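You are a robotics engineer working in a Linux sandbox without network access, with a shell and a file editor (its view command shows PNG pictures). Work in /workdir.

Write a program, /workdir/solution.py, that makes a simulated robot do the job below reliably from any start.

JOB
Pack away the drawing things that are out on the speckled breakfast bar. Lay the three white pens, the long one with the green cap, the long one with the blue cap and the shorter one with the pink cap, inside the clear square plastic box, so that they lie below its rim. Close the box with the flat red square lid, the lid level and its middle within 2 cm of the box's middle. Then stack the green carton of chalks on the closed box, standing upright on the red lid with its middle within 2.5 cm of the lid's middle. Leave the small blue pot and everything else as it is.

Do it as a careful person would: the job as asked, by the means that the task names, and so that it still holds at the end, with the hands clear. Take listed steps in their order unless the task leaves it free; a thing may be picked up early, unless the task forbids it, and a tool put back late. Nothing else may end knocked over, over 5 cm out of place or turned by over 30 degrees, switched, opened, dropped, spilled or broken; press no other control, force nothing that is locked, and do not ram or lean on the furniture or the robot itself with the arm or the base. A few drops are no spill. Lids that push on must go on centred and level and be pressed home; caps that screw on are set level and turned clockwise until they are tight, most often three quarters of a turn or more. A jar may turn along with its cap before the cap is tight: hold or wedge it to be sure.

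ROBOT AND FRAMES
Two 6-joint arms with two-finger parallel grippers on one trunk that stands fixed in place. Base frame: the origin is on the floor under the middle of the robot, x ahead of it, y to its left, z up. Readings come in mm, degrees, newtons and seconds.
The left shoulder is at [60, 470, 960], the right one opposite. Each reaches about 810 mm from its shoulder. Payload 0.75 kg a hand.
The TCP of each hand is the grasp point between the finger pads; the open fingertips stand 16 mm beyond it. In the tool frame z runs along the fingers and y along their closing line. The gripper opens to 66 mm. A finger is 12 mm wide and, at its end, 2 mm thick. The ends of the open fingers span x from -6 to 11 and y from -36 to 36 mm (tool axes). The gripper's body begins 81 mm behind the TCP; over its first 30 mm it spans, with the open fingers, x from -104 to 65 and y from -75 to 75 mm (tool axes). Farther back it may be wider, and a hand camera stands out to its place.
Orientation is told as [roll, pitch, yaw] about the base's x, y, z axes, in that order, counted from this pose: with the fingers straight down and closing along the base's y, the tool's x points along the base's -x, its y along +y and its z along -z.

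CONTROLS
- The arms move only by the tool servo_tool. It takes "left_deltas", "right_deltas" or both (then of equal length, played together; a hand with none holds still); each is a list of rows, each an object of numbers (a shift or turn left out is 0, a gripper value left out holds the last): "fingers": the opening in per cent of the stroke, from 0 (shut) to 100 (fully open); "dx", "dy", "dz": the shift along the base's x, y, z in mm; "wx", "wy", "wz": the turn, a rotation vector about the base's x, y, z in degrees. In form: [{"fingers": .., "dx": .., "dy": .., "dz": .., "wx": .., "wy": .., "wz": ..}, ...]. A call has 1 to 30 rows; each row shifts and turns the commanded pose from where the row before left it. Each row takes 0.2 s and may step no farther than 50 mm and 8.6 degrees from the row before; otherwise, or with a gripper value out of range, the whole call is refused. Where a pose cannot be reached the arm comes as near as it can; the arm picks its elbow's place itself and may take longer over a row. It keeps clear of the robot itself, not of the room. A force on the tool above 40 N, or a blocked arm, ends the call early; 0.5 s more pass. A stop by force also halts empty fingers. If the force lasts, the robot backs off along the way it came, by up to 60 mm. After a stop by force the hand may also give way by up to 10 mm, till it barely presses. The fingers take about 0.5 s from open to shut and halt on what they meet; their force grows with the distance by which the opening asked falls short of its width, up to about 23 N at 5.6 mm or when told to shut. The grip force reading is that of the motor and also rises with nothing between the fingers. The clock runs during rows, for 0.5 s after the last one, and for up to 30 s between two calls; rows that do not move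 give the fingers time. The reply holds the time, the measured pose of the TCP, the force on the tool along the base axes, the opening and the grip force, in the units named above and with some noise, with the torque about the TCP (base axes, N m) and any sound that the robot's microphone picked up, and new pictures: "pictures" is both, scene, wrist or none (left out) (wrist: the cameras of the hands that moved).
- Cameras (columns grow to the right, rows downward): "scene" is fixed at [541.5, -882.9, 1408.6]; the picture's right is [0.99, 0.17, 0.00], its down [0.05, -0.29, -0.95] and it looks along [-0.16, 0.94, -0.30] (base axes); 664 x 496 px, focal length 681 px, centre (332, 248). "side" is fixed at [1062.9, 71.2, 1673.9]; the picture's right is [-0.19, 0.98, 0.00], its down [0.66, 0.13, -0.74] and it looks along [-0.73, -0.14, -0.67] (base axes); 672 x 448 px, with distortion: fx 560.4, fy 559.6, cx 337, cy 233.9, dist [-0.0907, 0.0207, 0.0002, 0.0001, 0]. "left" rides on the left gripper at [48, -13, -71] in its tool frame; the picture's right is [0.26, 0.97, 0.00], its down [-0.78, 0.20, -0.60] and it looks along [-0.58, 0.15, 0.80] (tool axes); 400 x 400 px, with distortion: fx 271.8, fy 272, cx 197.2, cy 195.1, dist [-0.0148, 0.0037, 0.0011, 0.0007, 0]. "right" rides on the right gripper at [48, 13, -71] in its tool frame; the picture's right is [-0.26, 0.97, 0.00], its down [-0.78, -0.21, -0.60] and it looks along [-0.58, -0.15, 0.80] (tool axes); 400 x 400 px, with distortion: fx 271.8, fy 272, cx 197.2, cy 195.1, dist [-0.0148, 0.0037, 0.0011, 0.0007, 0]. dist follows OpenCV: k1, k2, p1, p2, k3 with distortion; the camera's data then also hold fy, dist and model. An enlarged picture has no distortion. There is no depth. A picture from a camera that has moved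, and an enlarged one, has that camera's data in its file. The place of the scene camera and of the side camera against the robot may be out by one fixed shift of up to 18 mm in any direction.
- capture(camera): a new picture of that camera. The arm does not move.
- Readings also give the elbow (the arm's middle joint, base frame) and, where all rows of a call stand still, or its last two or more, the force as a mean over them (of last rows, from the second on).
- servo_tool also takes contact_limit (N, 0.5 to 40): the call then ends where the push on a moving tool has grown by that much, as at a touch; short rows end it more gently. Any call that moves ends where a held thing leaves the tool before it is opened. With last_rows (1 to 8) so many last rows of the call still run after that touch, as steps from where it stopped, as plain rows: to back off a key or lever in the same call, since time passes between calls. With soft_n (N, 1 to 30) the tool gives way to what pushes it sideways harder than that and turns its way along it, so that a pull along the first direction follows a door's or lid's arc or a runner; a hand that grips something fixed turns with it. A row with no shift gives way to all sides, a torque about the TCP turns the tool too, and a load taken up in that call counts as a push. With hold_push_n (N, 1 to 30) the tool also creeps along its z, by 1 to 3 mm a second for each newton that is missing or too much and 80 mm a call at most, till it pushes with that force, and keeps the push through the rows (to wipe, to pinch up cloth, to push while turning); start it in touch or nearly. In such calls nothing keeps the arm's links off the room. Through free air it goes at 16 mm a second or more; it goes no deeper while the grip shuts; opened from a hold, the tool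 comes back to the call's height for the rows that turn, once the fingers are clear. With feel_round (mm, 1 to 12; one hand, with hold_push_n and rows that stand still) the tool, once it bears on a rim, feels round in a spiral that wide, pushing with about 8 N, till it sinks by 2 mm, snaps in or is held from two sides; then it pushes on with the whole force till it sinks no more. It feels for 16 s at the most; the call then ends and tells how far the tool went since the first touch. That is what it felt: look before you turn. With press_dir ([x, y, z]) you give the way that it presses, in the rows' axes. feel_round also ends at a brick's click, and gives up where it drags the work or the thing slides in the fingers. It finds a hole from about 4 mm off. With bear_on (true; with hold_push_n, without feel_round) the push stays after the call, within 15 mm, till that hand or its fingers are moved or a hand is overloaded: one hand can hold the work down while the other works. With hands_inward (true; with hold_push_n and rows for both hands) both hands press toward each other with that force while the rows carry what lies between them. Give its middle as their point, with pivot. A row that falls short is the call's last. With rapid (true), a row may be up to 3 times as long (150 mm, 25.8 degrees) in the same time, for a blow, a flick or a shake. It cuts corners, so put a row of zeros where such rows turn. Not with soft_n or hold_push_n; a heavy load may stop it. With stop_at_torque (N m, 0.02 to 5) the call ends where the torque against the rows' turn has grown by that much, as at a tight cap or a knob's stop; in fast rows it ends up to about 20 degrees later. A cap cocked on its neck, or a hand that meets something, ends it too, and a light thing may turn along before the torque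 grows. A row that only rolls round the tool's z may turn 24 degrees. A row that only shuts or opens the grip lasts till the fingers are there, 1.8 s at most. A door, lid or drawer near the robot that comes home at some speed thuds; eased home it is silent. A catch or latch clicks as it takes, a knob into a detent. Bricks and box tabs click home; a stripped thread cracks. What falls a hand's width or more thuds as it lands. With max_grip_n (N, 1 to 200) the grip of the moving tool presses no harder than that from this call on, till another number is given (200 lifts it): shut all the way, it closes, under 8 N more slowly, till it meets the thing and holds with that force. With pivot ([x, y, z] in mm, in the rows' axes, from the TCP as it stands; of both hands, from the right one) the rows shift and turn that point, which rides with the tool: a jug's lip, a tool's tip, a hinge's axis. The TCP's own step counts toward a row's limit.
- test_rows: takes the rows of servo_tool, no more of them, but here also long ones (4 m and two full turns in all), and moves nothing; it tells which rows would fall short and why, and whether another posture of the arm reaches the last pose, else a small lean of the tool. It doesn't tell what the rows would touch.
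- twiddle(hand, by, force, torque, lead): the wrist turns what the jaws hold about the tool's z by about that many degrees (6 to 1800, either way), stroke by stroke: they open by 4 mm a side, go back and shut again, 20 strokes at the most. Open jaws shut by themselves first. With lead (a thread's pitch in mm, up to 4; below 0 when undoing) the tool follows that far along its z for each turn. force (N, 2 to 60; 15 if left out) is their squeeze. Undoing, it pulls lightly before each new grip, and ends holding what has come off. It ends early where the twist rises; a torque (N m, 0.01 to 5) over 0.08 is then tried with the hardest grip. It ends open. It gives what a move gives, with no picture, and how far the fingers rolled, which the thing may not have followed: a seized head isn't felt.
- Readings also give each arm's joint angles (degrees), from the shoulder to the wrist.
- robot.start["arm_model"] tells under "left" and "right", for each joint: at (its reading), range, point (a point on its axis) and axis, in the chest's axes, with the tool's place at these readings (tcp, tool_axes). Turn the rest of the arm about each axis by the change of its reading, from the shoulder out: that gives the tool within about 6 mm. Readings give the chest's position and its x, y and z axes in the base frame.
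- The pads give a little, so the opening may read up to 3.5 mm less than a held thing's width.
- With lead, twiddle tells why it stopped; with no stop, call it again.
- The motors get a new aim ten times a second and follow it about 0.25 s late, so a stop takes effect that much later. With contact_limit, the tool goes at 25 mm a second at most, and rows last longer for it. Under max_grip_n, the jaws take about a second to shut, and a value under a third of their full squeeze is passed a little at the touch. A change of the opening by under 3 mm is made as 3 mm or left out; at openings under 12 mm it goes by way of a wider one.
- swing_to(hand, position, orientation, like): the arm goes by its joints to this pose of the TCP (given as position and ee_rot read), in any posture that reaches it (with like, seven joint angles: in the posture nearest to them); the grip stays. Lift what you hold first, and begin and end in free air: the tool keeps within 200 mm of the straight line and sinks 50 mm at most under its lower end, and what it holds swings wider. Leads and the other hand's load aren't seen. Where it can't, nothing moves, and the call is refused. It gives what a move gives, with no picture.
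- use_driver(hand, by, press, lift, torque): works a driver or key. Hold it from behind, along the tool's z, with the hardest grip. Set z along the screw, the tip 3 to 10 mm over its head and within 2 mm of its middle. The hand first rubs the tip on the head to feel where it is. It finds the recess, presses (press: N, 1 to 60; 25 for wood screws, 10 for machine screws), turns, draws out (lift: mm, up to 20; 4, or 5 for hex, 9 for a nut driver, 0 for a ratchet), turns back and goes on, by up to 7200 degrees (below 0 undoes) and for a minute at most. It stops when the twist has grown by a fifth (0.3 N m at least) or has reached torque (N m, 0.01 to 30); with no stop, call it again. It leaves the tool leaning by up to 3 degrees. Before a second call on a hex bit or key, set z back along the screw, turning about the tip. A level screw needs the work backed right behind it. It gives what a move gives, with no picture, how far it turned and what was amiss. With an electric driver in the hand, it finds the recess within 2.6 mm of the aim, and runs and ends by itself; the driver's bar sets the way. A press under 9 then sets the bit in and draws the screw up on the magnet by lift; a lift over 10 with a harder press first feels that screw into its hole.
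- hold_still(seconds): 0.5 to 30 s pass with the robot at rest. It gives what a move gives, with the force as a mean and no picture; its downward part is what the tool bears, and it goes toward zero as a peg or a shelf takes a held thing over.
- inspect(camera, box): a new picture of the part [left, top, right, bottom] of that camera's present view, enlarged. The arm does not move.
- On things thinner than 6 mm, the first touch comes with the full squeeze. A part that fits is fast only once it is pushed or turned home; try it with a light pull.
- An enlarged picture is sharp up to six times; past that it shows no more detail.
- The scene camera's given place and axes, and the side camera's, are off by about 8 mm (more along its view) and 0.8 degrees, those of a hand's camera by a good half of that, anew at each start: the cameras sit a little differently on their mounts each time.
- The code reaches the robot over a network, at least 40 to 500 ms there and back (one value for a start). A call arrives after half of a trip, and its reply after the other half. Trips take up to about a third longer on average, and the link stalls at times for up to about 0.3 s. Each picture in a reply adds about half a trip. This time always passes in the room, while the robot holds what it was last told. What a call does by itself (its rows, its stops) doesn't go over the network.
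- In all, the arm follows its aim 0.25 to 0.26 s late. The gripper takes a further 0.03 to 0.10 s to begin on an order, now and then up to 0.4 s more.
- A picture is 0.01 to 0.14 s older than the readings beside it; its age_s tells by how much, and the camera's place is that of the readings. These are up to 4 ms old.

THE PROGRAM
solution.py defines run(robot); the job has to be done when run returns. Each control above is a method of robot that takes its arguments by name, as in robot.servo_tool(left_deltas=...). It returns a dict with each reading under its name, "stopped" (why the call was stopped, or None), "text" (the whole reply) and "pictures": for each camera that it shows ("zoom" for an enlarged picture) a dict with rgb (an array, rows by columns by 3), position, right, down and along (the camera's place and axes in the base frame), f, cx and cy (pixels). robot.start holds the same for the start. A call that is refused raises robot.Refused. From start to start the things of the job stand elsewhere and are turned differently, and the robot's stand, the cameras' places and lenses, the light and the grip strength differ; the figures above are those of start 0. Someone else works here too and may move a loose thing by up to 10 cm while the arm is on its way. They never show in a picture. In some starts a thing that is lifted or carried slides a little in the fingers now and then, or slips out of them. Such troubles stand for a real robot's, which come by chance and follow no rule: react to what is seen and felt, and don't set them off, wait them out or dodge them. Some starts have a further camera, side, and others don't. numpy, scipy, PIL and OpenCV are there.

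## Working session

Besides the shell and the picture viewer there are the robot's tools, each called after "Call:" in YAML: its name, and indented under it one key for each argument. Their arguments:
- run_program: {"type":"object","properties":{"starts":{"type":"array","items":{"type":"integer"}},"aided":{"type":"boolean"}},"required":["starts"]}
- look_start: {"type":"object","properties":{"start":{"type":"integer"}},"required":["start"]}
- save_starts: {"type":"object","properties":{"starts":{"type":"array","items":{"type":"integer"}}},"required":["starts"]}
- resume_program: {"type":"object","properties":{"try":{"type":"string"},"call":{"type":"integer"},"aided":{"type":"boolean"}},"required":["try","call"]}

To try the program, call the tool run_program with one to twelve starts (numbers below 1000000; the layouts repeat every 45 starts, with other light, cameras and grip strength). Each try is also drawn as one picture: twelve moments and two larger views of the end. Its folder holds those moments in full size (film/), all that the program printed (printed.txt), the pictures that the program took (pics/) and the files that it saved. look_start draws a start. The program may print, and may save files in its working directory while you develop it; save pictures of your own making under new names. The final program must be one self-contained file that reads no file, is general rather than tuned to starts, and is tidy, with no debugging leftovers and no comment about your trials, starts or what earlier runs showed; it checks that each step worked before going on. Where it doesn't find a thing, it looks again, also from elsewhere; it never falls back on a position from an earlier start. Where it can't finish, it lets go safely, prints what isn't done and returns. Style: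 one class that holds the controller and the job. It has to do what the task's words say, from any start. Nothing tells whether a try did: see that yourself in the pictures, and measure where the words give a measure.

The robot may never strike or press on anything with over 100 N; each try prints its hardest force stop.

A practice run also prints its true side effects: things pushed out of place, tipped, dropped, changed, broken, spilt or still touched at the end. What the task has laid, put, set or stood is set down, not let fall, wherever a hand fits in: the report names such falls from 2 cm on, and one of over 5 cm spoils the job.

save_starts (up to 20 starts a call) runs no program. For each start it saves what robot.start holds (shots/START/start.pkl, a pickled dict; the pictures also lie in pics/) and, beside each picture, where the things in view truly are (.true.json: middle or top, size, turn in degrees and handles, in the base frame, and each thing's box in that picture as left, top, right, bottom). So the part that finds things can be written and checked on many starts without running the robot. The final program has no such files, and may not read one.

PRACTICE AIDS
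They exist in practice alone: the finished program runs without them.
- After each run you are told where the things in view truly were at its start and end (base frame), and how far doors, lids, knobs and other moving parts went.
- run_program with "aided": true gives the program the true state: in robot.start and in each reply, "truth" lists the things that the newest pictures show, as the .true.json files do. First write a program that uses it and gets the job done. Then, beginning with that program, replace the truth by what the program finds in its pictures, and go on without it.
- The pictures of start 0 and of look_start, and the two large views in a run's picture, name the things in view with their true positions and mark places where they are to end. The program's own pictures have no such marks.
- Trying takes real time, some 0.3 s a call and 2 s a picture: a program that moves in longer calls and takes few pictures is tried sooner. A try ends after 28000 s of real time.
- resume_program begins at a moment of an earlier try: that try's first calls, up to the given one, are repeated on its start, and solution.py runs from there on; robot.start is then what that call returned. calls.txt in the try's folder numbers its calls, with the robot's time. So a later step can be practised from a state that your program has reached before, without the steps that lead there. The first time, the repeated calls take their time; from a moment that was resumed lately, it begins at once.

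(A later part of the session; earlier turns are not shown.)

```bash
cd /workdir; ls; wc -l src/*.py; cat build.sh
```

```text
__pycache__
ba.py
base.py
base2.py
build.sh
dev1.py
fing.py
fingdata.pkl
fit.py
kin.py
lag.pkl
lib.py
main.py
mont.py
off.py
pics
runs
shots
solution.py
src
start0
t_col.py
t_det.py
t_f.py
t_fing.py
t_fing2.py
t_lag.py
t_lag2.py
t_lag3.py
t_lay.py
t_map.py
t_plan.py
t_prep.py
t_shape.py
t_v.py
v
  157 src/a_head.py
  340 src/b_kin.py
  290 src/c_map.py
  310 src/d_find.py
  267 src/e_job.py
    3 src/z_tail.py
 1367 total
#!/bin/bash
# usage: build.sh [devfile]
cd /workdir; cat src/*.py > main.py; cp main.py solution.py
if [ -n "$1" ]; then cat $1 >> solution.py; fi
python3 -m py_compile solution.py
```

```bash
cd /workdir; cat src/a_head.py src/b_kin.py
```

```text
"""Pack three pens into a clear box, close it with its lid and stand a carton on top.

The arms' readings are off by degrees, so every hand picture is placed against a map of the
bar's speckles. That calibrates the arms and gives the places of all things in one frame, in
which the bar's top lies at z = BAR. Lengths are in mm, angles in degrees, poses 4 x 4 matrices.
"""
from types import SimpleNamespace as Record

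import cv2
import numpy as np
from scipy.spatial.transform import Rotation

HANDS = ("left", "right")
MIRROR = {"left": -1.0, "right": 1.0}
OTHER = {"left": "right", "right": "left"}
UP = np.array([0.0, 0.0, 1.0])
TOOL_DOWN = np.diag([-1.0, 1.0, -1.0])
TOOL_IN_FLANGE = np.array([[0.0, 0.0, 1.0], [0.0, 1.0, 0.0], [-1.0, 0.0, 0.0]])
UPPER_ARM, ELBOW_OFFSET, FOREARM, WRIST = 300.0, 59.55, 300.0, 199.7
JOINT_LOW = np.array([-160.0, -70.0, 24.0, -168.0, 14.0, -168.0])
JOINT_HIGH = np.array([160.0, 64.0, 166.0, 168.0, 120.0, 168.0])
JOINT_COST = np.array([1.0, 1.0, 0.8, 0.5, 0.6, 0.35])
REST = np.array([25.0, -38.0, 102.0, 0.0, 105.0, 0.0])
FRICTION = np.array([0.17, 0.5, 0.4, 0.1, 0.22, 0.2])
FRICTION_PER_TORQUE = np.array([0.0, 0.085, 0.0, 0.0, 0.0, 0.0])
SAG = np.array([0.0, 0.21, 0.1, 0.7, 0.5, 0.0])
STROKE, TIP, FINGER_MIDDLE = 66.0, 16.0, 3.0

BAR = 910.0
MAP_ORIGIN, MAP_SHAPE = np.array([150.0, -700.0]), (800, 1300)
PATCH = 13
WORK_MIDDLE, WORK_REACH = np.array([520.0, 0.0]), np.array([280.0, 470.0])

PENS = {"green": (135.0, 13.0, 38.0), "blue": (135.0, 13.0, 38.0), "pink": (96.0, 14.0, 27.0)}
BOX, BOX_HEIGHT, BOX_WALL, BOX_CORNER, BOX_TAPER = 150.0, 70.0, 3.0, 11.5, 3.5
LID, PLATE, PLUG, PLUG_DEPTH = 156.0, 7.5, 136.0, 5.5
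POT, POT_HEIGHT = 100.0, 50.0
CARTON = np.array([88.0, 39.0, 180.0])
THINGS = ("lid", "carton", "box", *PENS)
LID_BITE, LID_SHORT, CARTON_GRIP = 22.0, 23.0, 12.0
SWELL = {"red": (-0.4, 0.2), "white": (0.6, 0.6)}
HALVES = {"box": np.array([BOX, BOX, BOX_HEIGHT]) / 2, "lid": np.array([LID, LID, PLATE + PLUG_DEPTH]) / 2,
          "pot": np.array([POT, POT, POT_HEIGHT]) / 2, "carton": CARTON / 2,
          **{name: np.array([length, width, width]) / 2 for name, (length, width, _) in PENS.items()}}


class Trouble(Exception):
    """A step cannot go on as it was planned."""


def about(axis, angle):
    """Rotations about a coordinate axis (0, 1 or 2) by any array of angles."""
    a = np.radians(np.asarray(angle, float))
    i, j = (axis + 1) % 3, (axis + 2) % 3
    m = np.zeros(a.shape + (3, 3))
    m[..., axis, axis] = 1.0
    m[..., i, i] = m[..., j, j] = np.cos(a)
    m[..., j, i] = np.sin(a)
    m[..., i, j] = -np.sin(a)
    return m


def turn(vector):
    return Rotation.from_rotvec(np.radians(vector)).as_matrix()


def turn_of(matrix):
    flat = Rotation.from_matrix(matrix.reshape(-1, 3, 3)).as_rotvec(degrees=True)
    return flat.reshape(matrix.shape[:-1])


def pose(position=(0.0, 0.0, 0.0), rotation=np.eye(3)):
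    position, rotation = np.asarray(position, float), np.asarray(rotation, float)
    t = np.zeros(np.broadcast_shapes(position.shape[:-1], rotation.shape[:-2]) + (4, 4))
    t[..., :3, :3], t[..., :3, 3], t[..., 3, 3] = rotation, position, 1.0
    return t


def moved(t, shift, spin=None):
    """The pose shifted, and turned about its own origin, along the base's axes."""
    rotation = t[..., :3, :3] if spin is None else turn(spin) @ t[..., :3, :3]
    return pose(t[..., :3, 3] + shift, rotation)


def offset(a, b):
    """The shift and the turn that take pose a to pose b, as six numbers."""
    spin = turn_of(b[..., :3, :3] @ np.swapaxes(a[..., :3, :3], -1, -2))
    return np.concatenate([b[..., :3, 3] - a[..., :3, 3], spin], -1)


def carry(t, points):
    """Points given in the frame of t, in the frame that t is given in."""
    return points @ np.swapaxes(t[..., :3, :3], -1, -2) + t[..., None, :3, 3]


def grid(*axes):
    return np.stack(np.meshgrid(*axes, indexing="ij"), -1).reshape(-1, len(axes)).astype(float)


def unit(v):
    return v / np.linalg.norm(v, axis=-1, keepdims=True)


def heading(angle):
    return about(2, angle)[..., 0]


def yaw_of(t):
    return np.degrees(np.arctan2(t[..., 1, 0], t[..., 0, 0]))


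def wrap(angle, period):
    return (angle + period / 2) % period - period / 2


def ramp(value, low, high):
    return np.clip((value - low) / (high - low), 0, 1)


def corners(half):
    return grid(*([-h, h] for h in half))


def blur(image, sigma):
    return cv2.GaussianBlur(image, (0, 0), sigma)


def shrink(mask, size):
    return cv2.erode(mask.astype(np.uint8), np.ones((size, size), np.uint8)) > 0


class Packer:
    """The controller of both arms and the job."""

    def __init__(self, robot):
        self.robot = robot
        self.reading = dict(robot.start)
        self.random = np.random.default_rng(1)
        self.shoulder, self.command, self.given_mount = {}, {}, {}
        for hand in HANDS:
            joint = robot.start["arm_model"][hand]["point"][1]
            self.shoulder[hand] = np.add(robot.start["chest position"], joint)
            self.command[hand] = self.read_pose(hand)
            self.given_mount[hand] = np.linalg.inv(self.command[hand]) @ self.camera_pose(
                robot.start["pictures"][hand])
        self.arm_error = {hand: np.zeros(21) for hand in HANDS}
        self.slack = {hand: np.zeros(6) for hand in HANDS}
        self.drift, self.held = dict.fromkeys(HANDS), dict.fromkeys(HANDS)
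        self.tint = dict.fromkeys(HANDS, (0.06, -0.21))
        self.bar_shift = 0.0
        self.edge = 250.0
        self.map = None
        self.things = {}
        self.packed, self.lost = set(), set()
        self.looked_from = {hand: [] for hand in HANDS}
        self.box_home = None
        self.fences = {}
    # ------------------------------------------------------------------ kinematics

    def chain(self, hand, q):
        """The tool's pose as read, and a point on and the axis of every joint."""
        q, m = np.asarray(q, float), MIRROR[hand]
        waist = about(2, m * q[..., 0])
        upper = waist @ about(1, q[..., 1])
        fore = upper @ about(1, q[..., 2] - 90)
        bent = fore @ about(0, m * q[..., 3]) @ about(1, q[..., 4])
        flange = bent @ about(0, m * q[..., 5])
        elbow = self.shoulder[hand] + upper @ [ELBOW_OFFSET, 0, UPPER_ARM]
        wrist = elbow + FOREARM * fore[..., 0]
        shoulder = np.broadcast_to(self.shoulder[hand], elbow.shape)
        points = np.stack([shoulder, shoulder, elbow, wrist, wrist, wrist], -2)
        axes = np.stack([m * waist[..., 2], upper[..., 1], fore[..., 1], m * fore[..., 0],
                         bent[..., 1], m * flange[..., 0]], -2)
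        return pose(wrist + WRIST * flange[..., 0], flange @ TOOL_IN_FLANGE), points, axes

    def inverse(self, hand, t):
        """Joint angles with the wrist bent forward; out of reach, the elbow comes out below 0."""
        m, upper = MIRROR[hand], np.hypot(UPPER_ARM, ELBOW_OFFSET)
        w = t[..., :3, 3] - WRIST * t[..., :3, 2] - self.shoulder[hand]
        far = np.linalg.norm(w, axis=-1)
        azimuth = np.degrees(np.arctan2(w[..., 1], w[..., 0]))
        rise = np.degrees(np.arcsin(w[..., 2] / far))
        above, below = (np.degrees(np.arccos(np.clip((a * a + far * far - b * b) / (2 * a * far), -1, 1)))
                        for a, b in ((upper, FOREARM), (FOREARM, upper)))
        shoulder = np.degrees(np.arctan2(UPPER_ARM, ELBOW_OFFSET)) - rise - above
        elbow = 90 - shoulder - rise + below
        fore = about(2, azimuth) @ about(1, shoulder + elbow - 90)
        r = np.swapaxes(fore, -1, -2) @ t[..., :3, :3] @ TOOL_IN_FLANGE.T
        wrist = np.degrees([np.arctan2(r[..., 1, 0], -r[..., 2, 0]), np.arccos(np.clip(r[..., 0, 0], -1, 1)),
                            np.arctan2(r[..., 0, 1], r[..., 0, 2])])
        elbow = np.where(far < upper + FOREARM, elbow, -1.0)
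        return np.stack([m * azimuth, shoulder, elbow, m * wrist[0], wrist[1], m * wrist[2]], -1)

    def weight_torque(self, hand, q):
        t, points, axes = self.chain(hand, q)
        elbow, wrist = points[..., 2, :], points[..., 3, :]
        links = ((0.3 * points[..., 0, :] + 0.7 * elbow, 0.8, 2), ((elbow + wrist) / 2, 0.75, 3),
                 (wrist + 80 * t[..., :3, 2] - 10 * t[..., :3, 0], 0.75, 6))
        torque = np.zeros(np.shape(q))
        for centre, mass, n in links:
            moment = np.cross(centre[..., None, :] - points[..., :n, :], -9.81e-3 * mass * UP)
            torque[..., :n] += np.sum(moment * axes[..., :n, :], -1)
        return torque

    def joint_error(self, hand, q, error):
        """How far the joints truly are from their readings: an offset, and bending under weight."""
        return error[:6] + error[6:12] * self.weight_torque(hand, q)

    def mount(self, hand, error=None):
        """The pose of the hand's camera in the tool's frame."""
        error = self.arm_error[hand] if error is None else error
        return moved(self.given_mount[hand], error[15:18], error[18:21])

    def model_tool(self, hand, q, error):
        t = self.chain(hand, q + self.joint_error(hand, q, error))[0]
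        return moved(t, error[12:15] + self.bar_shift * UP)

    def local_drift(self, hand, q):
        """What the hand's last picture added to the arm model; it fades away from there."""
        if self.drift[hand] is None:
            return np.zeros(np.shape(q))
        at, drift = self.drift[hand]
        return drift * np.exp(-np.sum(((q - at) * JOINT_COST / 45) ** 2, -1))[..., None]

    def tool_at(self, hand, q):
        """Where the fingers truly are at these joint readings."""
        drift = self.local_drift(hand, q)
        return moved(self.model_tool(hand, q, self.arm_error[hand]), drift[..., :3], drift[..., 3:])

    def joints_for(self, hand, tool):
        """The joint readings at which the fingers truly are at this pose."""
        error = self.arm_error[hand]
        q = self.inverse(hand, tool) - error[:6]
        for _ in range(2):
            drift = self.local_drift(hand, q)
            bare = moved(tool, -drift[..., :3] - error[12:15] - self.bar_shift * UP, -drift[..., 3:])
            q = self.inverse(hand, bare) - self.joint_error(hand, q, error)
        return q

    @staticmethod
    def leeway(q):
        """Degrees left to the nearest end of the joints' working ranges."""
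        return np.minimum(q - JOINT_LOW, JOINT_HIGH - q).min(-1)

    def read_pose(self, hand):
        rotation = Rotation.from_euler("xyz", self.reading[hand + "_ee_rot"], degrees=True).as_matrix()
        return pose(self.reading[hand + "_position"], rotation @ TOOL_DOWN)

    def joints(self, hand):
        coarse = np.delete(np.array(self.reading[hand + "_joint angles"], float), 2)
        fine = self.inverse(hand, self.read_pose(hand))
        return fine if np.abs(fine - coarse).max() < 0.6 else coarse

    def tool(self, hand):
        return self.tool_at(hand, self.joints(hand))

    def gap(self, hand):
        return float(self.reading[hand + "_finger_gap"])

    # ------------------------------------------------------------------ clearance

    @staticmethod
    def finger_points(gap, side, depths):
        """Points round one finger at these depths (0 is its tip, 1 its widest part)."""
        s, across, outer = grid(depths, [0, 0.5, 1], [0, 1]).T
        x = (-2 - (26 - 8 * outer) * s) * (1 - across) + (8 + (23 - 8 * outer) * s) * across
        return np.c_[x, side * (gap / 2 + 7 * s + outer * (2 + 23 * s)), TIP - 71 * s]

    def hand_points(self, hand, gap):
        """Balls (x, y, z, radius) in the tool's frame that cover the hand."""
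        fingers = np.vstack([self.finger_points(gap, side, np.linspace(0, 1, 13)) for side in (-1, 1)])
        parts = [(fingers, (TIP - fingers[:, 2]) / 70),
                 (grid([-22, 0, 22], [-gap / 2 - 30, gap / 2 + 30], [-68]), 2),
                 (grid([-15, 15], np.linspace(-68, 68, 11), [-88, -99]), 8),
                 (np.array([[53, 14 * MIRROR[hand], -76], [35, 14 * MIRROR[hand], -82]]), 16),
                 (grid([-90, -65], [-11, 11], [-103, -122]), 18),
                 (grid([-35, 0], [0], [-125, -160]), 36)]
        return np.vstack([np.c_[points, np.broadcast_to(radius, len(points))] for points, radius in parts])

    def arm_blocks(self, hand):
        """Name -> pose and half sizes of blocks that cover an arm as it stands."""
        tool, (_, points, axes) = self.tool(hand), self.chain(hand, self.joints(hand))
        parts = {"fingertips": ([3, 0, 0], [14, self.gap(hand) / 2 + 13, 16]),
                 "fingers": ([3, 0, -48], [28, self.gap(hand) / 2 + 30, 32]),
                 "rail": ([0, 0, -93], [22, 76, 13]), "palm": ([-18, 0, -102], [88, 32, 40]),
                 "wrist": ([0, 0, -185], [42, 42, 55])}
        blocks = {name: (tool @ pose(middle), np.array(half)) for name, (middle, half) in parts.items()}
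        for name, a, b, size in (("upper arm", points[0], points[2], 60), ("forearm", points[2], points[3], 42)):
            frame = np.c_[unit(b - a), axes[2], np.cross(unit(b - a), axes[2])]
            blocks[name] = (pose((a + b) / 2, frame), np.array([UPPER_ARM / 2 + 35, size, size]))
        return blocks

    def thing_blocks(self, skip=()):
        held = [load.name for load in self.held.values() if load]
        return {name: (t, HALVES[name]) for name, t in self.things.items() if name not in (*skip, *held)}

    @staticmethod
    def block_distance(points, t, half, rounding=0.0):
        """The signed distance from a block, whose upright edges may be rounded."""
        d = np.abs((points - t[:3, 3]) @ t[:3, :3]) - half
        x, y, z = d[..., 0] + rounding, d[..., 1] + rounding, d[..., 2]
        side = np.hypot(np.maximum(x, 0), np.maximum(y, 0)) + np.minimum(np.maximum(x, y), 0) - rounding
        return np.hypot(np.maximum(side, 0), np.maximum(z, 0)) + np.minimum(np.maximum(side, z), 0)

    def box_distance(self, points, inside):
        """The distance from the box taken as solid or, for what goes inside, as a well."""
        t, half = self.things["box"], HALVES["box"]
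        outer = self.block_distance(points, t, half, BOX_CORNER)
        if not inside:
            return outer
        shaft = -self.block_distance(points, t, half + [-BOX_WALL, -BOX_WALL, 1000], BOX_CORNER - BOX_WALL)
        above = points[..., 2] - t[2, 3] - half[2]
        shaft += BOX_TAPER * np.minimum(above, 0) / BOX_HEIGHT
        return np.where(above > 0, np.maximum(outer, np.hypot(np.maximum(shaft, 0), above)), shaft)

    @staticmethod
    def rod_distance(points, a, b):
        along, rel = (b - a)[..., None, :], points - a[..., None, :]
        s = np.clip(np.sum(rel * along, -1) / np.sum(along * along, -1), 0, 1)
        return np.linalg.norm(rel - s[..., None] * along, axis=-1)

    def clearance(self, hand, q, gap=None, skip=(), low=False, inside=False, load=None, alone=False):
        """The least distance of the arm and its load from everything else, per row of joints.

        With low, the fingertips and the load may come down to the bar; with inside, into the box.
        With alone, the other arm is left out.
        """
        q = np.atleast_2d(q)
        if len(q) == 0:
            return np.zeros(0)
        if len(q) > 400:
            return np.concatenate([self.clearance(hand, part, gap, skip, low, inside, load, alone)
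                                   for part in np.array_split(q, len(q) // 400 + 1)])
        tool, joints = self.tool_at(hand, q), self.chain(hand, q)[1]
        balls = self.hand_points(hand, self.gap(hand) if gap is None else gap)
        may_be_low = balls[:, 2] > -25
        load = load or self.held[hand]
        if load:
            points = carry(load.pose, grid(*(np.linspace(-h, h, 2 + int(h / 10)) for h in HALVES[load.name])))
            balls = np.vstack([balls, np.c_[points, np.zeros(len(points))]])
            may_be_low, skip = np.r_[may_be_low, np.ones(len(points), bool)], (*skip, load.name)
        own = carry(tool, balls[:, :3])
        shoulder, elbow, wrist = joints[:, 0], joints[:, 2], joints[:, 3]
        to_self = np.minimum(self.rod_distance(own, shoulder - 90 * UP, shoulder - 60 * UP) - 85,
                             self.rod_distance(own, shoulder, elbow) - 45)
        to_forearm = self.rod_distance(own, elbow, 0.3 * elbow + 0.7 * wrist) - 22
        least = (np.minimum(to_self, 3 * to_forearm - 2 * balls[:, 3]) - balls[:, 3]).min(-1)
        s = np.linspace(0, 1, 7)[:, None]
        links = [elbow[:, None] * (1 - s) + end[:, None] * s for end in (wrist, (shoulder + elbow) / 2)]
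        points = np.concatenate([own] + links, 1)
        radius = np.r_[balls[:, 3], np.full(2 * len(s), 42.0)]
        blocks = {"bar": (pose([self.edge + 600, 0, BAR - 300]), [600, 1500, 300]),
                  "stand": (pose([-40, 0, 735]), [190, 650, 100]), "mast": (pose([-195, 0, 1200]), [45, 45, 400]),
                  **self.fences, **self.thing_blocks(skip), **({} if alone else self.arm_blocks(OTHER[hand]))}
        for name, (t, half) in blocks.items():
            d = (self.box_distance(points, inside) if name == "box" else self.block_distance(points, t, half)) - radius
            if name == "bar" and low:
                d[:, :len(balls)] += 30 * may_be_low
            least = np.minimum(least, d.min(-1))
        return least

    # ------------------------------------------------------------------ motion

    def call(self, control, **arguments):
        try:
            reply = getattr(self.robot, control)(**arguments)
        except self.robot.Refused as refusal:
            raise Trouble(f"{control} was refused: {refusal}") from refusal
        self.reading.update(reply)
        return reply

    def send(self, hand, poses, **options):
        """Command a list of poses, one a row; False where the arm stopped or fell short."""
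        for first in range(0, len(poses), 30):
            part = np.array([self.command[hand], *poses[first:first + 30]])
            rows = [dict(zip(("dx", "dy", "dz", "wx", "wy", "wz"), map(float, step)))
                    for step in offset(part[:-1], part[1:])]
            reply = self.call("servo_tool", **{hand + "_deltas": rows}, **options)
            self.command[hand] = part[-1]
            if reply["stopped"] or "out of reach" in reply["text"]:
                self.command[hand], self.slack[hand] = self.read_pose(hand), np.zeros(6)
                return False
        return True

    def follow(self, hand, path, step=30.0):
        """Go through joint readings, leading each joint by what its friction holds back."""
        path = np.vstack([self.joints(hand), path])
        fine = np.vstack([np.linspace(a, b, 8, endpoint=False) for a, b in zip(path, path[1:])] + [path[-1]])
        tools = self.chain(hand, fine)[0]
        moves = offset(tools[:-1], tools[1:])
        effort = np.maximum.reduce([np.linalg.norm(moves[:, :3], axis=1) / step,
                                    np.linalg.norm(moves[:, 3:], axis=1) / min(6.5, step / 3.5),
                                    np.abs(np.diff(fine, axis=0)).max(1) / 7]) + 1e-9
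        total = np.r_[0, np.cumsum(effort)]
        rows = int(np.ceil(total[-1]))
        ease = [0.4, 0.7] if rows > 3 else []
        marks = np.cumsum([0, *ease, *np.ones(rows - len(ease) // 2), *ease[::-1]])
        qs = np.stack([np.interp(marks * total[-1] / marks[-1], total, joint) for joint in fine.T], -1)
        slack = [self.slack[hand]]
        for change in np.diff(qs, axis=0):
            slack.append(np.clip(slack[-1] + change / 0.15, -1, 1))
        torque = self.weight_torque(hand, qs)
        lag = SAG * torque - np.array(slack) * (FRICTION + FRICTION_PER_TORQUE * np.abs(torque))
        aims, last = self.chain(hand, qs - lag)[0], self.command[hand]
        aims = pose(aims[:, :3, 3] + last[:3, 3] - aims[0, :3, 3], aims[:, :3, :3] @ aims[0, :3, :3].T @ last[:3, :3])
        poses = []
        for t in aims[1:]:
            move = offset(last, t)
            n = int(max(np.linalg.norm(move[:3]) / 48, np.linalg.norm(move[3:]) / 8.3)) + 1
            poses += [moved(last, move[:3] * k / n, move[3:] * k / n) for k in range(1, n + 1)]
            last = t
        self.slack[hand] = slack[-1]
        if not self.send(hand, poses + [last]):
            raise Trouble(f"the {hand} arm was stopped on its way")

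    def settle(self, hand, tool, within=1.2, tries=6):
        """Trim the joints till the fingers are at this pose; returns the distance that is left."""
        for attempt in range(tries + 1):
            miss = offset(self.tool(hand), tool)
            left = max(np.linalg.norm(miss[:3]), 1.3 * np.linalg.norm(miss[3:]))
            if left < within * (1 + 0.1 * attempt) or attempt == tries:
                return left
            self.follow(hand, self.joints_for(hand, tool), step=10)

    def line(self, hand, start, end, spacing=12.0):
        """Joint readings along a straight move of the tool."""
        move = offset(start, end)
        n = int(max(np.linalg.norm(move[:3]), 3 * np.linalg.norm(move[3:])) / spacing) + 1
        s = np.linspace(0, 1, n + 1)[1:, None]
        return self.joints_for(hand, moved(start, s * move[:3], s * move[3:]))

    def slide(self, hand, tool, step=15.0):
        """Move the tool straight to a pose."""
        path = self.line(hand, self.tool(hand), tool)
        jumps = np.abs(np.diff(np.vstack([self.joints(hand), path]), axis=0))
        if self.leeway(path).min() < -5 or jumps.max() > 40:
            raise Trouble(f"the {hand} arm cannot move straight to there")
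        self.follow(hand, path, step)

    def route(self, hand, goal, margin, straight):
        """Joint readings along a free way, or None; with straight, the tool moves in straight lines."""
        start = self.joints(hand)
        ends = np.minimum(self.clearance(hand, [start, goal]), margin)
        tips = self.tool_at(hand, np.array([start, goal]))

        def path_through(stops):
            path = [start[None]]
            for a, b in zip(stops, stops[1:]):
                if straight:
                    q = self.line(hand, *self.tool_at(hand, np.array([a, b])))
                    if self.leeway(q).min() < -3 or np.abs(np.diff(np.vstack([a, q, b]), axis=0)).max() > 25:
                        return None
                else:
                    q = np.linspace(a, b, int(np.abs((b - a) * JOINT_COST).max() / 2) + 2)[1:]
                away = np.linalg.norm(self.tool_at(hand, q)[:, None, :3, 3] - tips[:, :3, 3], axis=-1)
                if np.any(self.clearance(hand, q) < np.minimum(margin, (ends - 2 + 0.12 * away).min(-1))):
                    return None
                path.append(q)
            return np.vstack(path)[1:]

        path = path_through([start, goal])
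        if path is not None:
            return path
        shifts = self.random.uniform([-130, -60, 0], [20, 60, 190], (180, 1, 3)) * self.random.uniform(0.2, 1, (180, 1, 1))
        shifts[:60, :, :2] *= 0.15
        share = self.random.uniform(0, 0.4, (180, 2, 1)) * [[1], [-1]] + [[0], [1]]
        share[::3] = [[0], [1]]
        base, move = (start + share * (goal - start)).reshape(-1, 6), share.reshape(-1, 1) * offset(*tips)
        tools = moved(tips[0], move[:, :3], move[:, 3:]) if straight else self.tool_at(hand, base)
        vias = self.joints_for(hand, moved(tools, np.repeat(shifts, 2, 1).reshape(-1, 3)))
        vias = np.clip(vias, np.minimum(JOINT_LOW + 2, base), np.maximum(JOINT_HIGH - 2, base)).reshape(-1, 2, 6)
        if not straight:
            vias = np.concatenate([vias, [[(1 - a) * start + a * REST, (1 - b) * goal + b * REST]
                                          for a, b in grid([0.3, 0.6, 1], [0.3, 0.6, 1])]])
        vias = vias[self.clearance(hand, vias.reshape(-1, 6)).reshape(-1, 2).min(-1) > 0.8 * margin]
        ways = sorted((np.array([start, *via, goal]) for via in vias),
                      key=lambda way: np.linalg.norm(np.diff(way, axis=0) * JOINT_COST, axis=1).sum())
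        return next((path for path in map(path_through, ways) if path is not None), None)

    def travel(self, hand, goal):
        """Go to these joint readings round everything; a load is carried slowly, and level if it can be."""
        loaded = self.held[hand] is not None
        for straight, margin in [(True, 18), (True, 10)] * loaded + [(False, 22), (False, 11)]:
            path = self.route(hand, goal, margin, straight)
            if path is not None:
                return self.follow(hand, path, 20.0 if loaded else 35.0)
        raise Trouble(f"the {hand} arm has no free way")

    def rest(self, hand):
        if np.abs(self.joints(hand) - REST).max() > 6:
            self.travel(hand, REST)

    def set_gap(self, hand, gap, force=200.0):
        if abs(self.gap(hand) - gap) > 1:
            rows = [{"fingers": float(np.clip(100 * gap / STROKE, 0, 100))}, {"dx": 0.0}]
            self.call("servo_tool", **{hand + "_deltas": rows}, max_grip_n=force)
```

```bash
cd /workdir; cat src/c_map.py
```

```text
    # ------------------------------------------------------------------ pictures and the map

    @staticmethod
    def camera_pose(picture):
        axes = np.array([picture["right"], picture["down"], picture["along"]], float).T
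        return pose(picture["position"], Rotation.from_matrix(axes).as_matrix())

    @staticmethod
    def lens(picture):
        return np.array([[picture["f"], 0, picture["cx"]], [0, picture.get("fy", picture["f"]), picture["cy"]],
                         [0, 0, 1]], float)

    def make_view(self, hand, picture):
        """A hand's picture without distortion, placed by the arm model."""
        lens, rgb = self.lens(picture), np.ascontiguousarray(picture["rgb"], np.uint8)
        if "dist" in picture:
            maps = cv2.initUndistortRectifyMap(lens, np.array(picture["dist"], float), None, lens,
                                               rgb.shape[1::-1], cv2.CV_32FC1)
            rgb = cv2.remap(rgb, *maps, cv2.INTER_CUBIC, borderMode=cv2.BORDER_REPLICATE)
        view = Record(hand=hand, rgb=rgb, lens=lens, q=self.joints(hand), gap=self.gap(hand), placed=False)
        view.pose = self.tool_at(hand, view.q) @ self.mount(hand)
        view.open, view.blocks = self.open_part(view), self.arm_blocks(OTHER[hand])
        return view

    def open_part(self, view):
        """Where the picture is not covered by its own fingers."""
        covered = np.zeros(view.rgb.shape[:2], np.uint8)
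        eye = Record(pose=self.mount(view.hand), lens=view.lens)
        for side in (-1, 1):
            pixels = self.project(eye, self.finger_points(view.gap, side, [0, 0.5, 0.9]))
            cv2.fillConvexPoly(covered, cv2.convexHull(np.int32(np.clip(pixels, -3000, 3000))), 1)
        return shrink(covered == 0, 7)

    @staticmethod
    def project(view, points):
        c = carry(np.linalg.inv(view.pose), np.atleast_2d(points))
        return (c @ view.lens.T)[..., :2] / np.maximum(c[..., 2:], 1.0)

    @staticmethod
    def sample(image, pixels):
        """The image's values at these pixels; 0 outside it."""
        columns, rows = np.moveaxis(np.int32(np.clip(np.round(pixels), -1, image.shape[1::-1])), -1, 0)
        return np.pad(image, [(0, 1), (0, 1)] + [(0, 0)] * (image.ndim - 2))[rows, columns]

    @staticmethod
    def pixel_rates(view, points):
        """How the points' pixels change with a shift of the points (n x 2 x 3)."""
        c = (points - view.pose[:3, 3]) @ view.pose[:3, :3]
        rates = view.lens[:2, :2] @ (np.eye(2, 3) - c[:, :2, None] / c[:, 2:, None] * UP) / c[:, 2:, None]
        return rates @ view.pose[:3, :3].T

    @staticmethod
    def pose_rates(rates, points, origin):
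        """Rates against a shift of points, widened by those against a turn about an origin."""
        return np.concatenate([rates, np.radians(np.cross((points - origin)[:, None], rates))], -1)

    @staticmethod
    def cast(view, pixels, height=BAR):
        """Where the rays through these pixels meet a level plane."""
        rays = np.c_[pixels, np.ones(len(pixels))] @ np.linalg.inv(view.lens).T @ view.pose[:3, :3].T
        return view.pose[:3, 3] + rays * (height - view.pose[2, 3]) / np.minimum(rays[:, 2:], -1e-3)

    @staticmethod
    def map_points(cells, height=BAR):
        return np.c_[cells + MAP_ORIGIN, np.full(len(cells), height)]

    def from_above(self, view, image, height=BAR):
        """An image of the view's size, laid onto the map's grid at this height."""
        plane = np.c_[[0, 1, 0], [1, 0, 0], np.r_[MAP_ORIGIN, height] - view.pose[:3, 3]]
        return cv2.warpPerspective(image, view.lens @ view.pose[:3, :3].T @ plane, MAP_SHAPE[::-1],
                                   flags=cv2.INTER_LINEAR | cv2.WARP_INVERSE_MAP)

    def sharpness(self, view, height=BAR):
        """Per pixel, how many pixels cover a mm of a level plane there; 0 where it isn't seen."""
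        rows, columns = np.indices(view.rgb.shape[:2], np.float32)
        down = -view.pose[2, :3] @ np.linalg.inv(view.lens)
        dip = np.maximum(down[0] * columns + down[1] * rows + down[2], 0)
        return (view.lens[0, 0] * dip ** 1.5 / max(view.pose[2, 3] - height, 1.0)).astype(np.float32)

    def speckles(self, view):
        """The view's fine pattern on the map's grid, and how far to trust it in each cell."""
        grey = view.rgb.astype(np.float32).mean(-1)
        spots = self.cast(view, grid(*(np.arange(2, n, 4) for n in grey.shape))[:, ::-1])
        covered = self.hidden(view.pose[:3, 3], spots, {**self.thing_blocks(), **view.blocks})
        covered = np.kron(covered.reshape(len(grey) // 4, -1), np.ones((4, 4), bool))
        usable = shrink(view.open & ~covered & (blur(grey, 2.5) > 45), 5)
        usable[:2], usable[-2:], usable[:, :2], usable[:, -2:] = False, False, False, False
        trust = self.from_above(view, self.sharpness(view) * usable)
        seen = shrink(trust > 0.36, 5).astype(np.float32)
        grey = blur(self.from_above(view, grey), 0.9)
        mean = blur(grey * seen, 4) / (blur(seen, 4) + 1e-3)
        pattern = np.clip((grey - mean) / (mean + 10), -0.3, 0.3) * seen
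        lively = shrink(cv2.blur(np.abs(pattern), (11, 11)) > 0.018, 7)
        return Record(pattern=pattern, trust=np.minimum(trust, 1.3) * seen * lively)

    def match(self, a, b, radius, most=70):
        """Cells of pattern a and the cells of pattern b that show the same speckles."""
        both = shrink((a.trust > 0) & (b.trust > 0), 2 * PATCH - 7)
        rim = PATCH + radius + 1
        cells = rim + np.argwhere(both[rim:-rim:5, rim:-rim:5]) * 5
        if len(cells) < 30:
            return np.zeros((0, 2)), np.zeros((0, 2))
        spacing = max(10.0, np.sqrt(25 * len(cells) / most) * 1.15)
        cells = self.random.permutation(cells)
        cells = cells[np.unique(cells // spacing, axis=0, return_index=True)[1]]
        pairs = []
        for r, c in cells:
            patch = a.pattern[r - PATCH:r + PATCH + 1, c - PATCH:c + PATCH + 1]
            score = cv2.matchTemplate(b.pattern[r - rim:r + rim + 1, c - rim:c + rim + 1] + self.grain(rim),
                                      patch, cv2.TM_CCOEFF_NORMED)
            _, best, _, (j, i) = cv2.minMaxLoc(score)
            if best > 0.5 and 0 < min(i, j) and max(i, j) < len(score) - 1:
                sides = score[[i - 1, i + 1], j], score[i, [j - 1, j + 1]]
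                part = [(high - low) / (4 * best - 2 * low - 2 * high + 1e-9) for low, high in sides]
                pairs.append([r, c, r + i - radius - 1 + part[0], c + j - radius - 1 + part[1]])
        pairs = np.array(pairs, float).reshape(-1, 4)
        if len(pairs) >= 10:
            good = cv2.findHomography(pairs[:, :2], pairs[:, 2:], cv2.RANSAC, 1.2 + radius / 40)[1]
            if good is not None and good.sum() >= 10:
                pairs = pairs[good[:, 0] > 0]
                return pairs[:, :2], pairs[:, 2:]
        return np.zeros((0, 2)), np.zeros((0, 2))

    @staticmethod
    def grain(rim):
        """A faint checkerboard, which keeps blank stretches from matching everything."""
        return (np.indices((2 * rim + 1,) * 2).sum(0) % 2 * 0.004).astype(np.float32)

    def tie_views(self, views, radius, same_hand=False):
        """Pixels of pairs of views that show the same spots of the bar."""
        patterns = [self.speckles(view) for view in views]
        coarse = np.array([p.trust[::10, ::10].ravel() > 0 for p in patterns], float)
        shared, pairs = coarse @ coarse.T, set()
        for i, view in enumerate(views):
            for hand in [view.hand] if same_hand else HANDS:
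                near = [j for j in np.argsort(-shared[i]) if j != i and views[j].hand == hand]
                pairs |= {(min(i, j), max(i, j)) for j in near[:3]}
        ties = []
        for i, j in sorted(pairs):
            a, b = self.match(patterns[i], patterns[j], radius, 50)
            if len(a):
                ties.append((i, j, self.project(views[i], self.map_points(a)),
                             self.project(views[j], self.map_points(b))))
        return ties

    @staticmethod
    def find_steps(image, pixels, normals, reach):
        """How far along each normal the image falls most steeply, and by how much."""
        along = np.arange(-reach - 1.5, reach + 1.6, 0.5)[:, None, None]
        aside = np.array([-1.5, -0.5, 0.5, 1.5])[:, None] * (normals[:, None, None, ::-1] * [1, -1])
        spots = np.float32(pixels[:, None, None] + along * normals[:, None, None] + aside)
        profile = cv2.remap(image, spots.reshape(len(pixels), -1, 2), None, cv2.INTER_LINEAR,
                            borderMode=cv2.BORDER_REPLICATE).reshape(spots.shape[:3]).mean(-1)
        fall = profile[:, :-4] - profile[:, 4:]
        best = 1 + (fall[:, 1:-1] * (1 - 0.3 * np.abs(along[3:-3, 0, 0]) / reach)).argmax(1)
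        low, top, high = (fall[np.arange(len(fall)), best + k] for k in (-1, 0, 1))
        part = np.clip((high - low) / np.maximum(4 * top - 2 * low - 2 * high, 1e-6), -1, 1)
        return (best - 1 + part) / 2 - reach, top

    def finger_edges(self, hand, views):
        """Points on the open fingers' outline, and where the hand's pictures show that outline."""
        own = [view for view in views if view.hand == hand]
        light = np.sort([view.rgb.max(-1) for view in own], 0)[-3:].mean(0).astype(np.float32)
        eye, found = Record(pose=self.mount(hand), lens=own[0].lens), []
        for side in (-1, 1):
            body = self.project(eye, [FINGER_MIDDLE, side * (STROKE / 2 + 3), 4])[0]
            for start, run in (([-1.9, 0, 0], [9.9, 0, 0]), ([-1.9, 0, 0], [-14.5, 4, -40]), ([8, 2, 0], [3.3, 6.6, -16])):
                points = (start + np.linspace(0.2, 0.85, 8)[:, None] * run + [0, STROKE / 2, TIP]) * [1, side, 1]
                pixels = self.project(eye, points)
                normal = unit(pixels[-1] - pixels[0])[::-1] * [1, -1]
                normals = np.tile(normal * np.sign(normal @ (pixels[0] - body)), (len(points), 1))
                shift, fall = self.find_steps(-light, pixels, normals, 9)
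                good = (fall > 15) & (np.abs(pixels - 200).max(1) < 188)
                found.append(np.c_[points, pixels + shift[:, None] * normals, normals][good])
        return eye, np.vstack(found)

    def adjust(self, views, ties, fingers):
        """Fit the views' poses and the arms' errors together to the tied pixels and the fingers' edges."""
        n = 6 * len(views)
        spread = np.r_[[2.5] * 6, 0.01, 0.12, 0.15, 0.8, 0.8, 0.3, [2.0] * 3, [6.0] * 3, [1.0] * 3]
        spread = np.r_[spread, spread, 15.0]
        for _ in range(8):
            normal, pull = np.zeros((n + 43, n + 43)), np.zeros(n + 43)

            def add(columns, rates, miss):
                normal[np.ix_(columns, columns)] += rates.T @ rates
                pull[columns] -= rates.T @ miss

            add(n + np.arange(43), np.diag(1 / spread),
                np.r_[self.arm_error["left"], self.arm_error["right"], self.bar_shift] / spread)
            for i, j, here, there in ties:
                a, b = views[i], views[j]
                spots = self.cast(a, here)
                rays, rates = spots - a.pose[:3, 3], self.pixel_rates(b, spots)
                sliding = rates @ (np.eye(3) - rays[:, :, None] / rays[:, 2:, None] * UP)
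                rates = np.concatenate([self.pose_rates(sliding, spots, a.pose[:3, 3]),
                                        -self.pose_rates(rates, spots, b.pose[:3, 3])], -1)
                miss = self.project(b, spots) - there
                size = np.linalg.norm(miss, axis=1, keepdims=True)
                weight = 1 / np.sqrt(0.3 + 0.6 * size * np.minimum(1, size / (np.median(size) + 0.1)) ** 2)
                add(np.r_[6 * i:6 * i + 6, 6 * j:6 * j + 6], (rates * weight[..., None]).reshape(-1, 12),
                    (miss * weight).ravel())
            for k, hand in enumerate(HANDS):
                own = [i for i, view in enumerate(views) if view.hand == hand]
                q, error = np.array([views[i].q for i in own]), self.arm_error[hand]
                model, *others = (self.model_tool(hand, q, e) @ self.mount(hand, e)
                                  for e in error + 0.01 * np.eye(22, 21, -1))
                rates = np.stack([offset(model, other) / 0.01 for other in others], -1)
                for i, t, rate in zip(own, model, rates):
                    miss = offset(t, views[i].pose)
                    weight = 1 / np.array([0.7] * 3 + [0.14] * 3)
                    weight /= np.sqrt(max(1.0, np.linalg.norm(miss * weight) / 6))
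                    add(np.r_[6 * i:6 * i + 6, n + 21 * k:n + 21 * k + 21, n + 42],
                        np.c_[np.eye(6), -rate, -rate[:, 14]] * weight[:, None], miss * weight)
                if fingers:
                    eye, edges = fingers[hand]
                    eye.pose, (points, pixels, normals) = self.mount(hand), np.split(edges, [3, 5], 1)
                    rates = -self.pose_rates(self.pixel_rates(eye, points), points, eye.pose[:3, 3])
                    miss = np.sum((self.project(eye, points) - pixels) * normals, 1)
                    weight = 1 / np.sqrt(2 + miss ** 2)
                    add(n + 21 * k + np.arange(15, 21), np.sum(rates * (normals * weight[:, None])[..., None], 1),
                        miss * weight)
            step = np.linalg.solve(normal, pull)
            for view, change in zip(views, step[:n].reshape(-1, 6)):
                view.pose = moved(view.pose, change[:3], change[3:])
            self.arm_error["left"] += step[n:n + 21]
            self.arm_error["right"] += step[n + 21:n + 42]
            self.bar_shift += step[-1]

    def build_map(self, views):
        """Calibrate both arms on these views and merge them into the map of the bar."""
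        for radius, same_hand in ((45, True), (45, False), (5, False)):
            ties = self.tie_views(views, radius, same_hand)
            self.adjust(views, ties, {hand: self.finger_edges(hand, views) for hand in HANDS if radius < 10})
        tints = {hand: [] for hand in HANDS}
        for i, view in enumerate(views):
            pixels = [tie[2 + tie[:2].index(i)] for tie in ties if i in tie[:2]]
            view.placed, view.open = sum(map(len, pixels)) >= 30, self.open_part(view)
            if view.placed:
                tints[view.hand].append(self.sample(self.chroma(view, 3.0), np.vstack(pixels)))
        if min(map(len, tints.values())) < 3:
            raise Trouble("the hands' pictures do not show enough of the bar")
        self.tint = {hand: np.median(np.vstack(tints[hand]), 0) for hand in HANDS}
        self.merge_views(views)

    def merge_views(self, views):
        """Lay the views over each other; the bar's front edge is where they stop agreeing."""
        total, weight, power, alone = np.zeros((4, *MAP_SHAPE), np.float32)
        for seen in (self.speckles(view) for view in views if view.placed):
            share = seen.trust ** 3
            total, weight = total + share * seen.pattern, weight + share
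            power, alone = power + share * seen.pattern ** 2, alone + (share * seen.pattern) ** 2
        self.map = Record(pattern=total / (weight + 1e-4), trust=weight)
        agreement = blur(total ** 2 - alone, 2) / (blur(weight * power - alone, 2) + 1e-5)
        bar = cv2.morphologyEx(np.uint8(agreement > 0.6), cv2.MORPH_OPEN, np.ones((25, 25), np.uint8))
        self.edge = MAP_ORIGIN[0] + np.argmax(bar.sum(1) > 70) + 2

    def place_view(self, view):
        """Correct a view's pose against the map; returns on how many spots, 0 if it failed."""
        expected, prior = view.pose, np.diag(1 / np.array([3.0] * 3 + [0.6] * 3) ** 2)
        for radius in (24, 4):
            here, there = self.match(self.speckles(view), self.map, radius)
            if len(here) == 0:
                view.pose = expected
                return 0
            pixels, spots = self.project(view, self.map_points(here)), self.map_points(there)
            for _ in range(5):
                rates = -self.pose_rates(self.pixel_rates(view, spots), spots, view.pose[:3, 3])
                miss = self.project(view, spots) - pixels
                scale = np.linalg.norm(rates[:, :, :3], axis=(1, 2))[:, None]
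                weight = 1 / np.sqrt(0.3 + (0.3 * scale) ** 2 + 0.3 * np.linalg.norm(miss, axis=1, keepdims=True))
                rates, miss = (rates * weight[..., None]).reshape(-1, 6), (miss * weight).ravel()
                step = np.linalg.solve(rates.T @ rates + prior,
                                       -rates.T @ miss - prior @ offset(expected, view.pose))
                view.pose = moved(view.pose, step[:3], step[3:])
        return len(here)

    def snap(self, hand):
        """Take a hand's picture and, with the map, learn from it where the hand truly is."""
        view = self.make_view(hand, self.call("capture", camera=hand)["pictures"][hand])
        matches = 0 if self.map is None else self.place_view(view)
        if matches:
            view.placed = True
            model = self.model_tool(hand, view.q, self.arm_error[hand])
            self.drift[hand] = (view.q, offset(model, view.pose @ np.linalg.inv(self.mount(hand))))
            seen = self.speckles(view)
            new = (self.map.trust < 0.1) & (seen.trust > 0.5) & (matches >= 25)
            self.map.pattern[new], self.map.trust[new] = seen.pattern[new], seen.trust[new]
        return view
```

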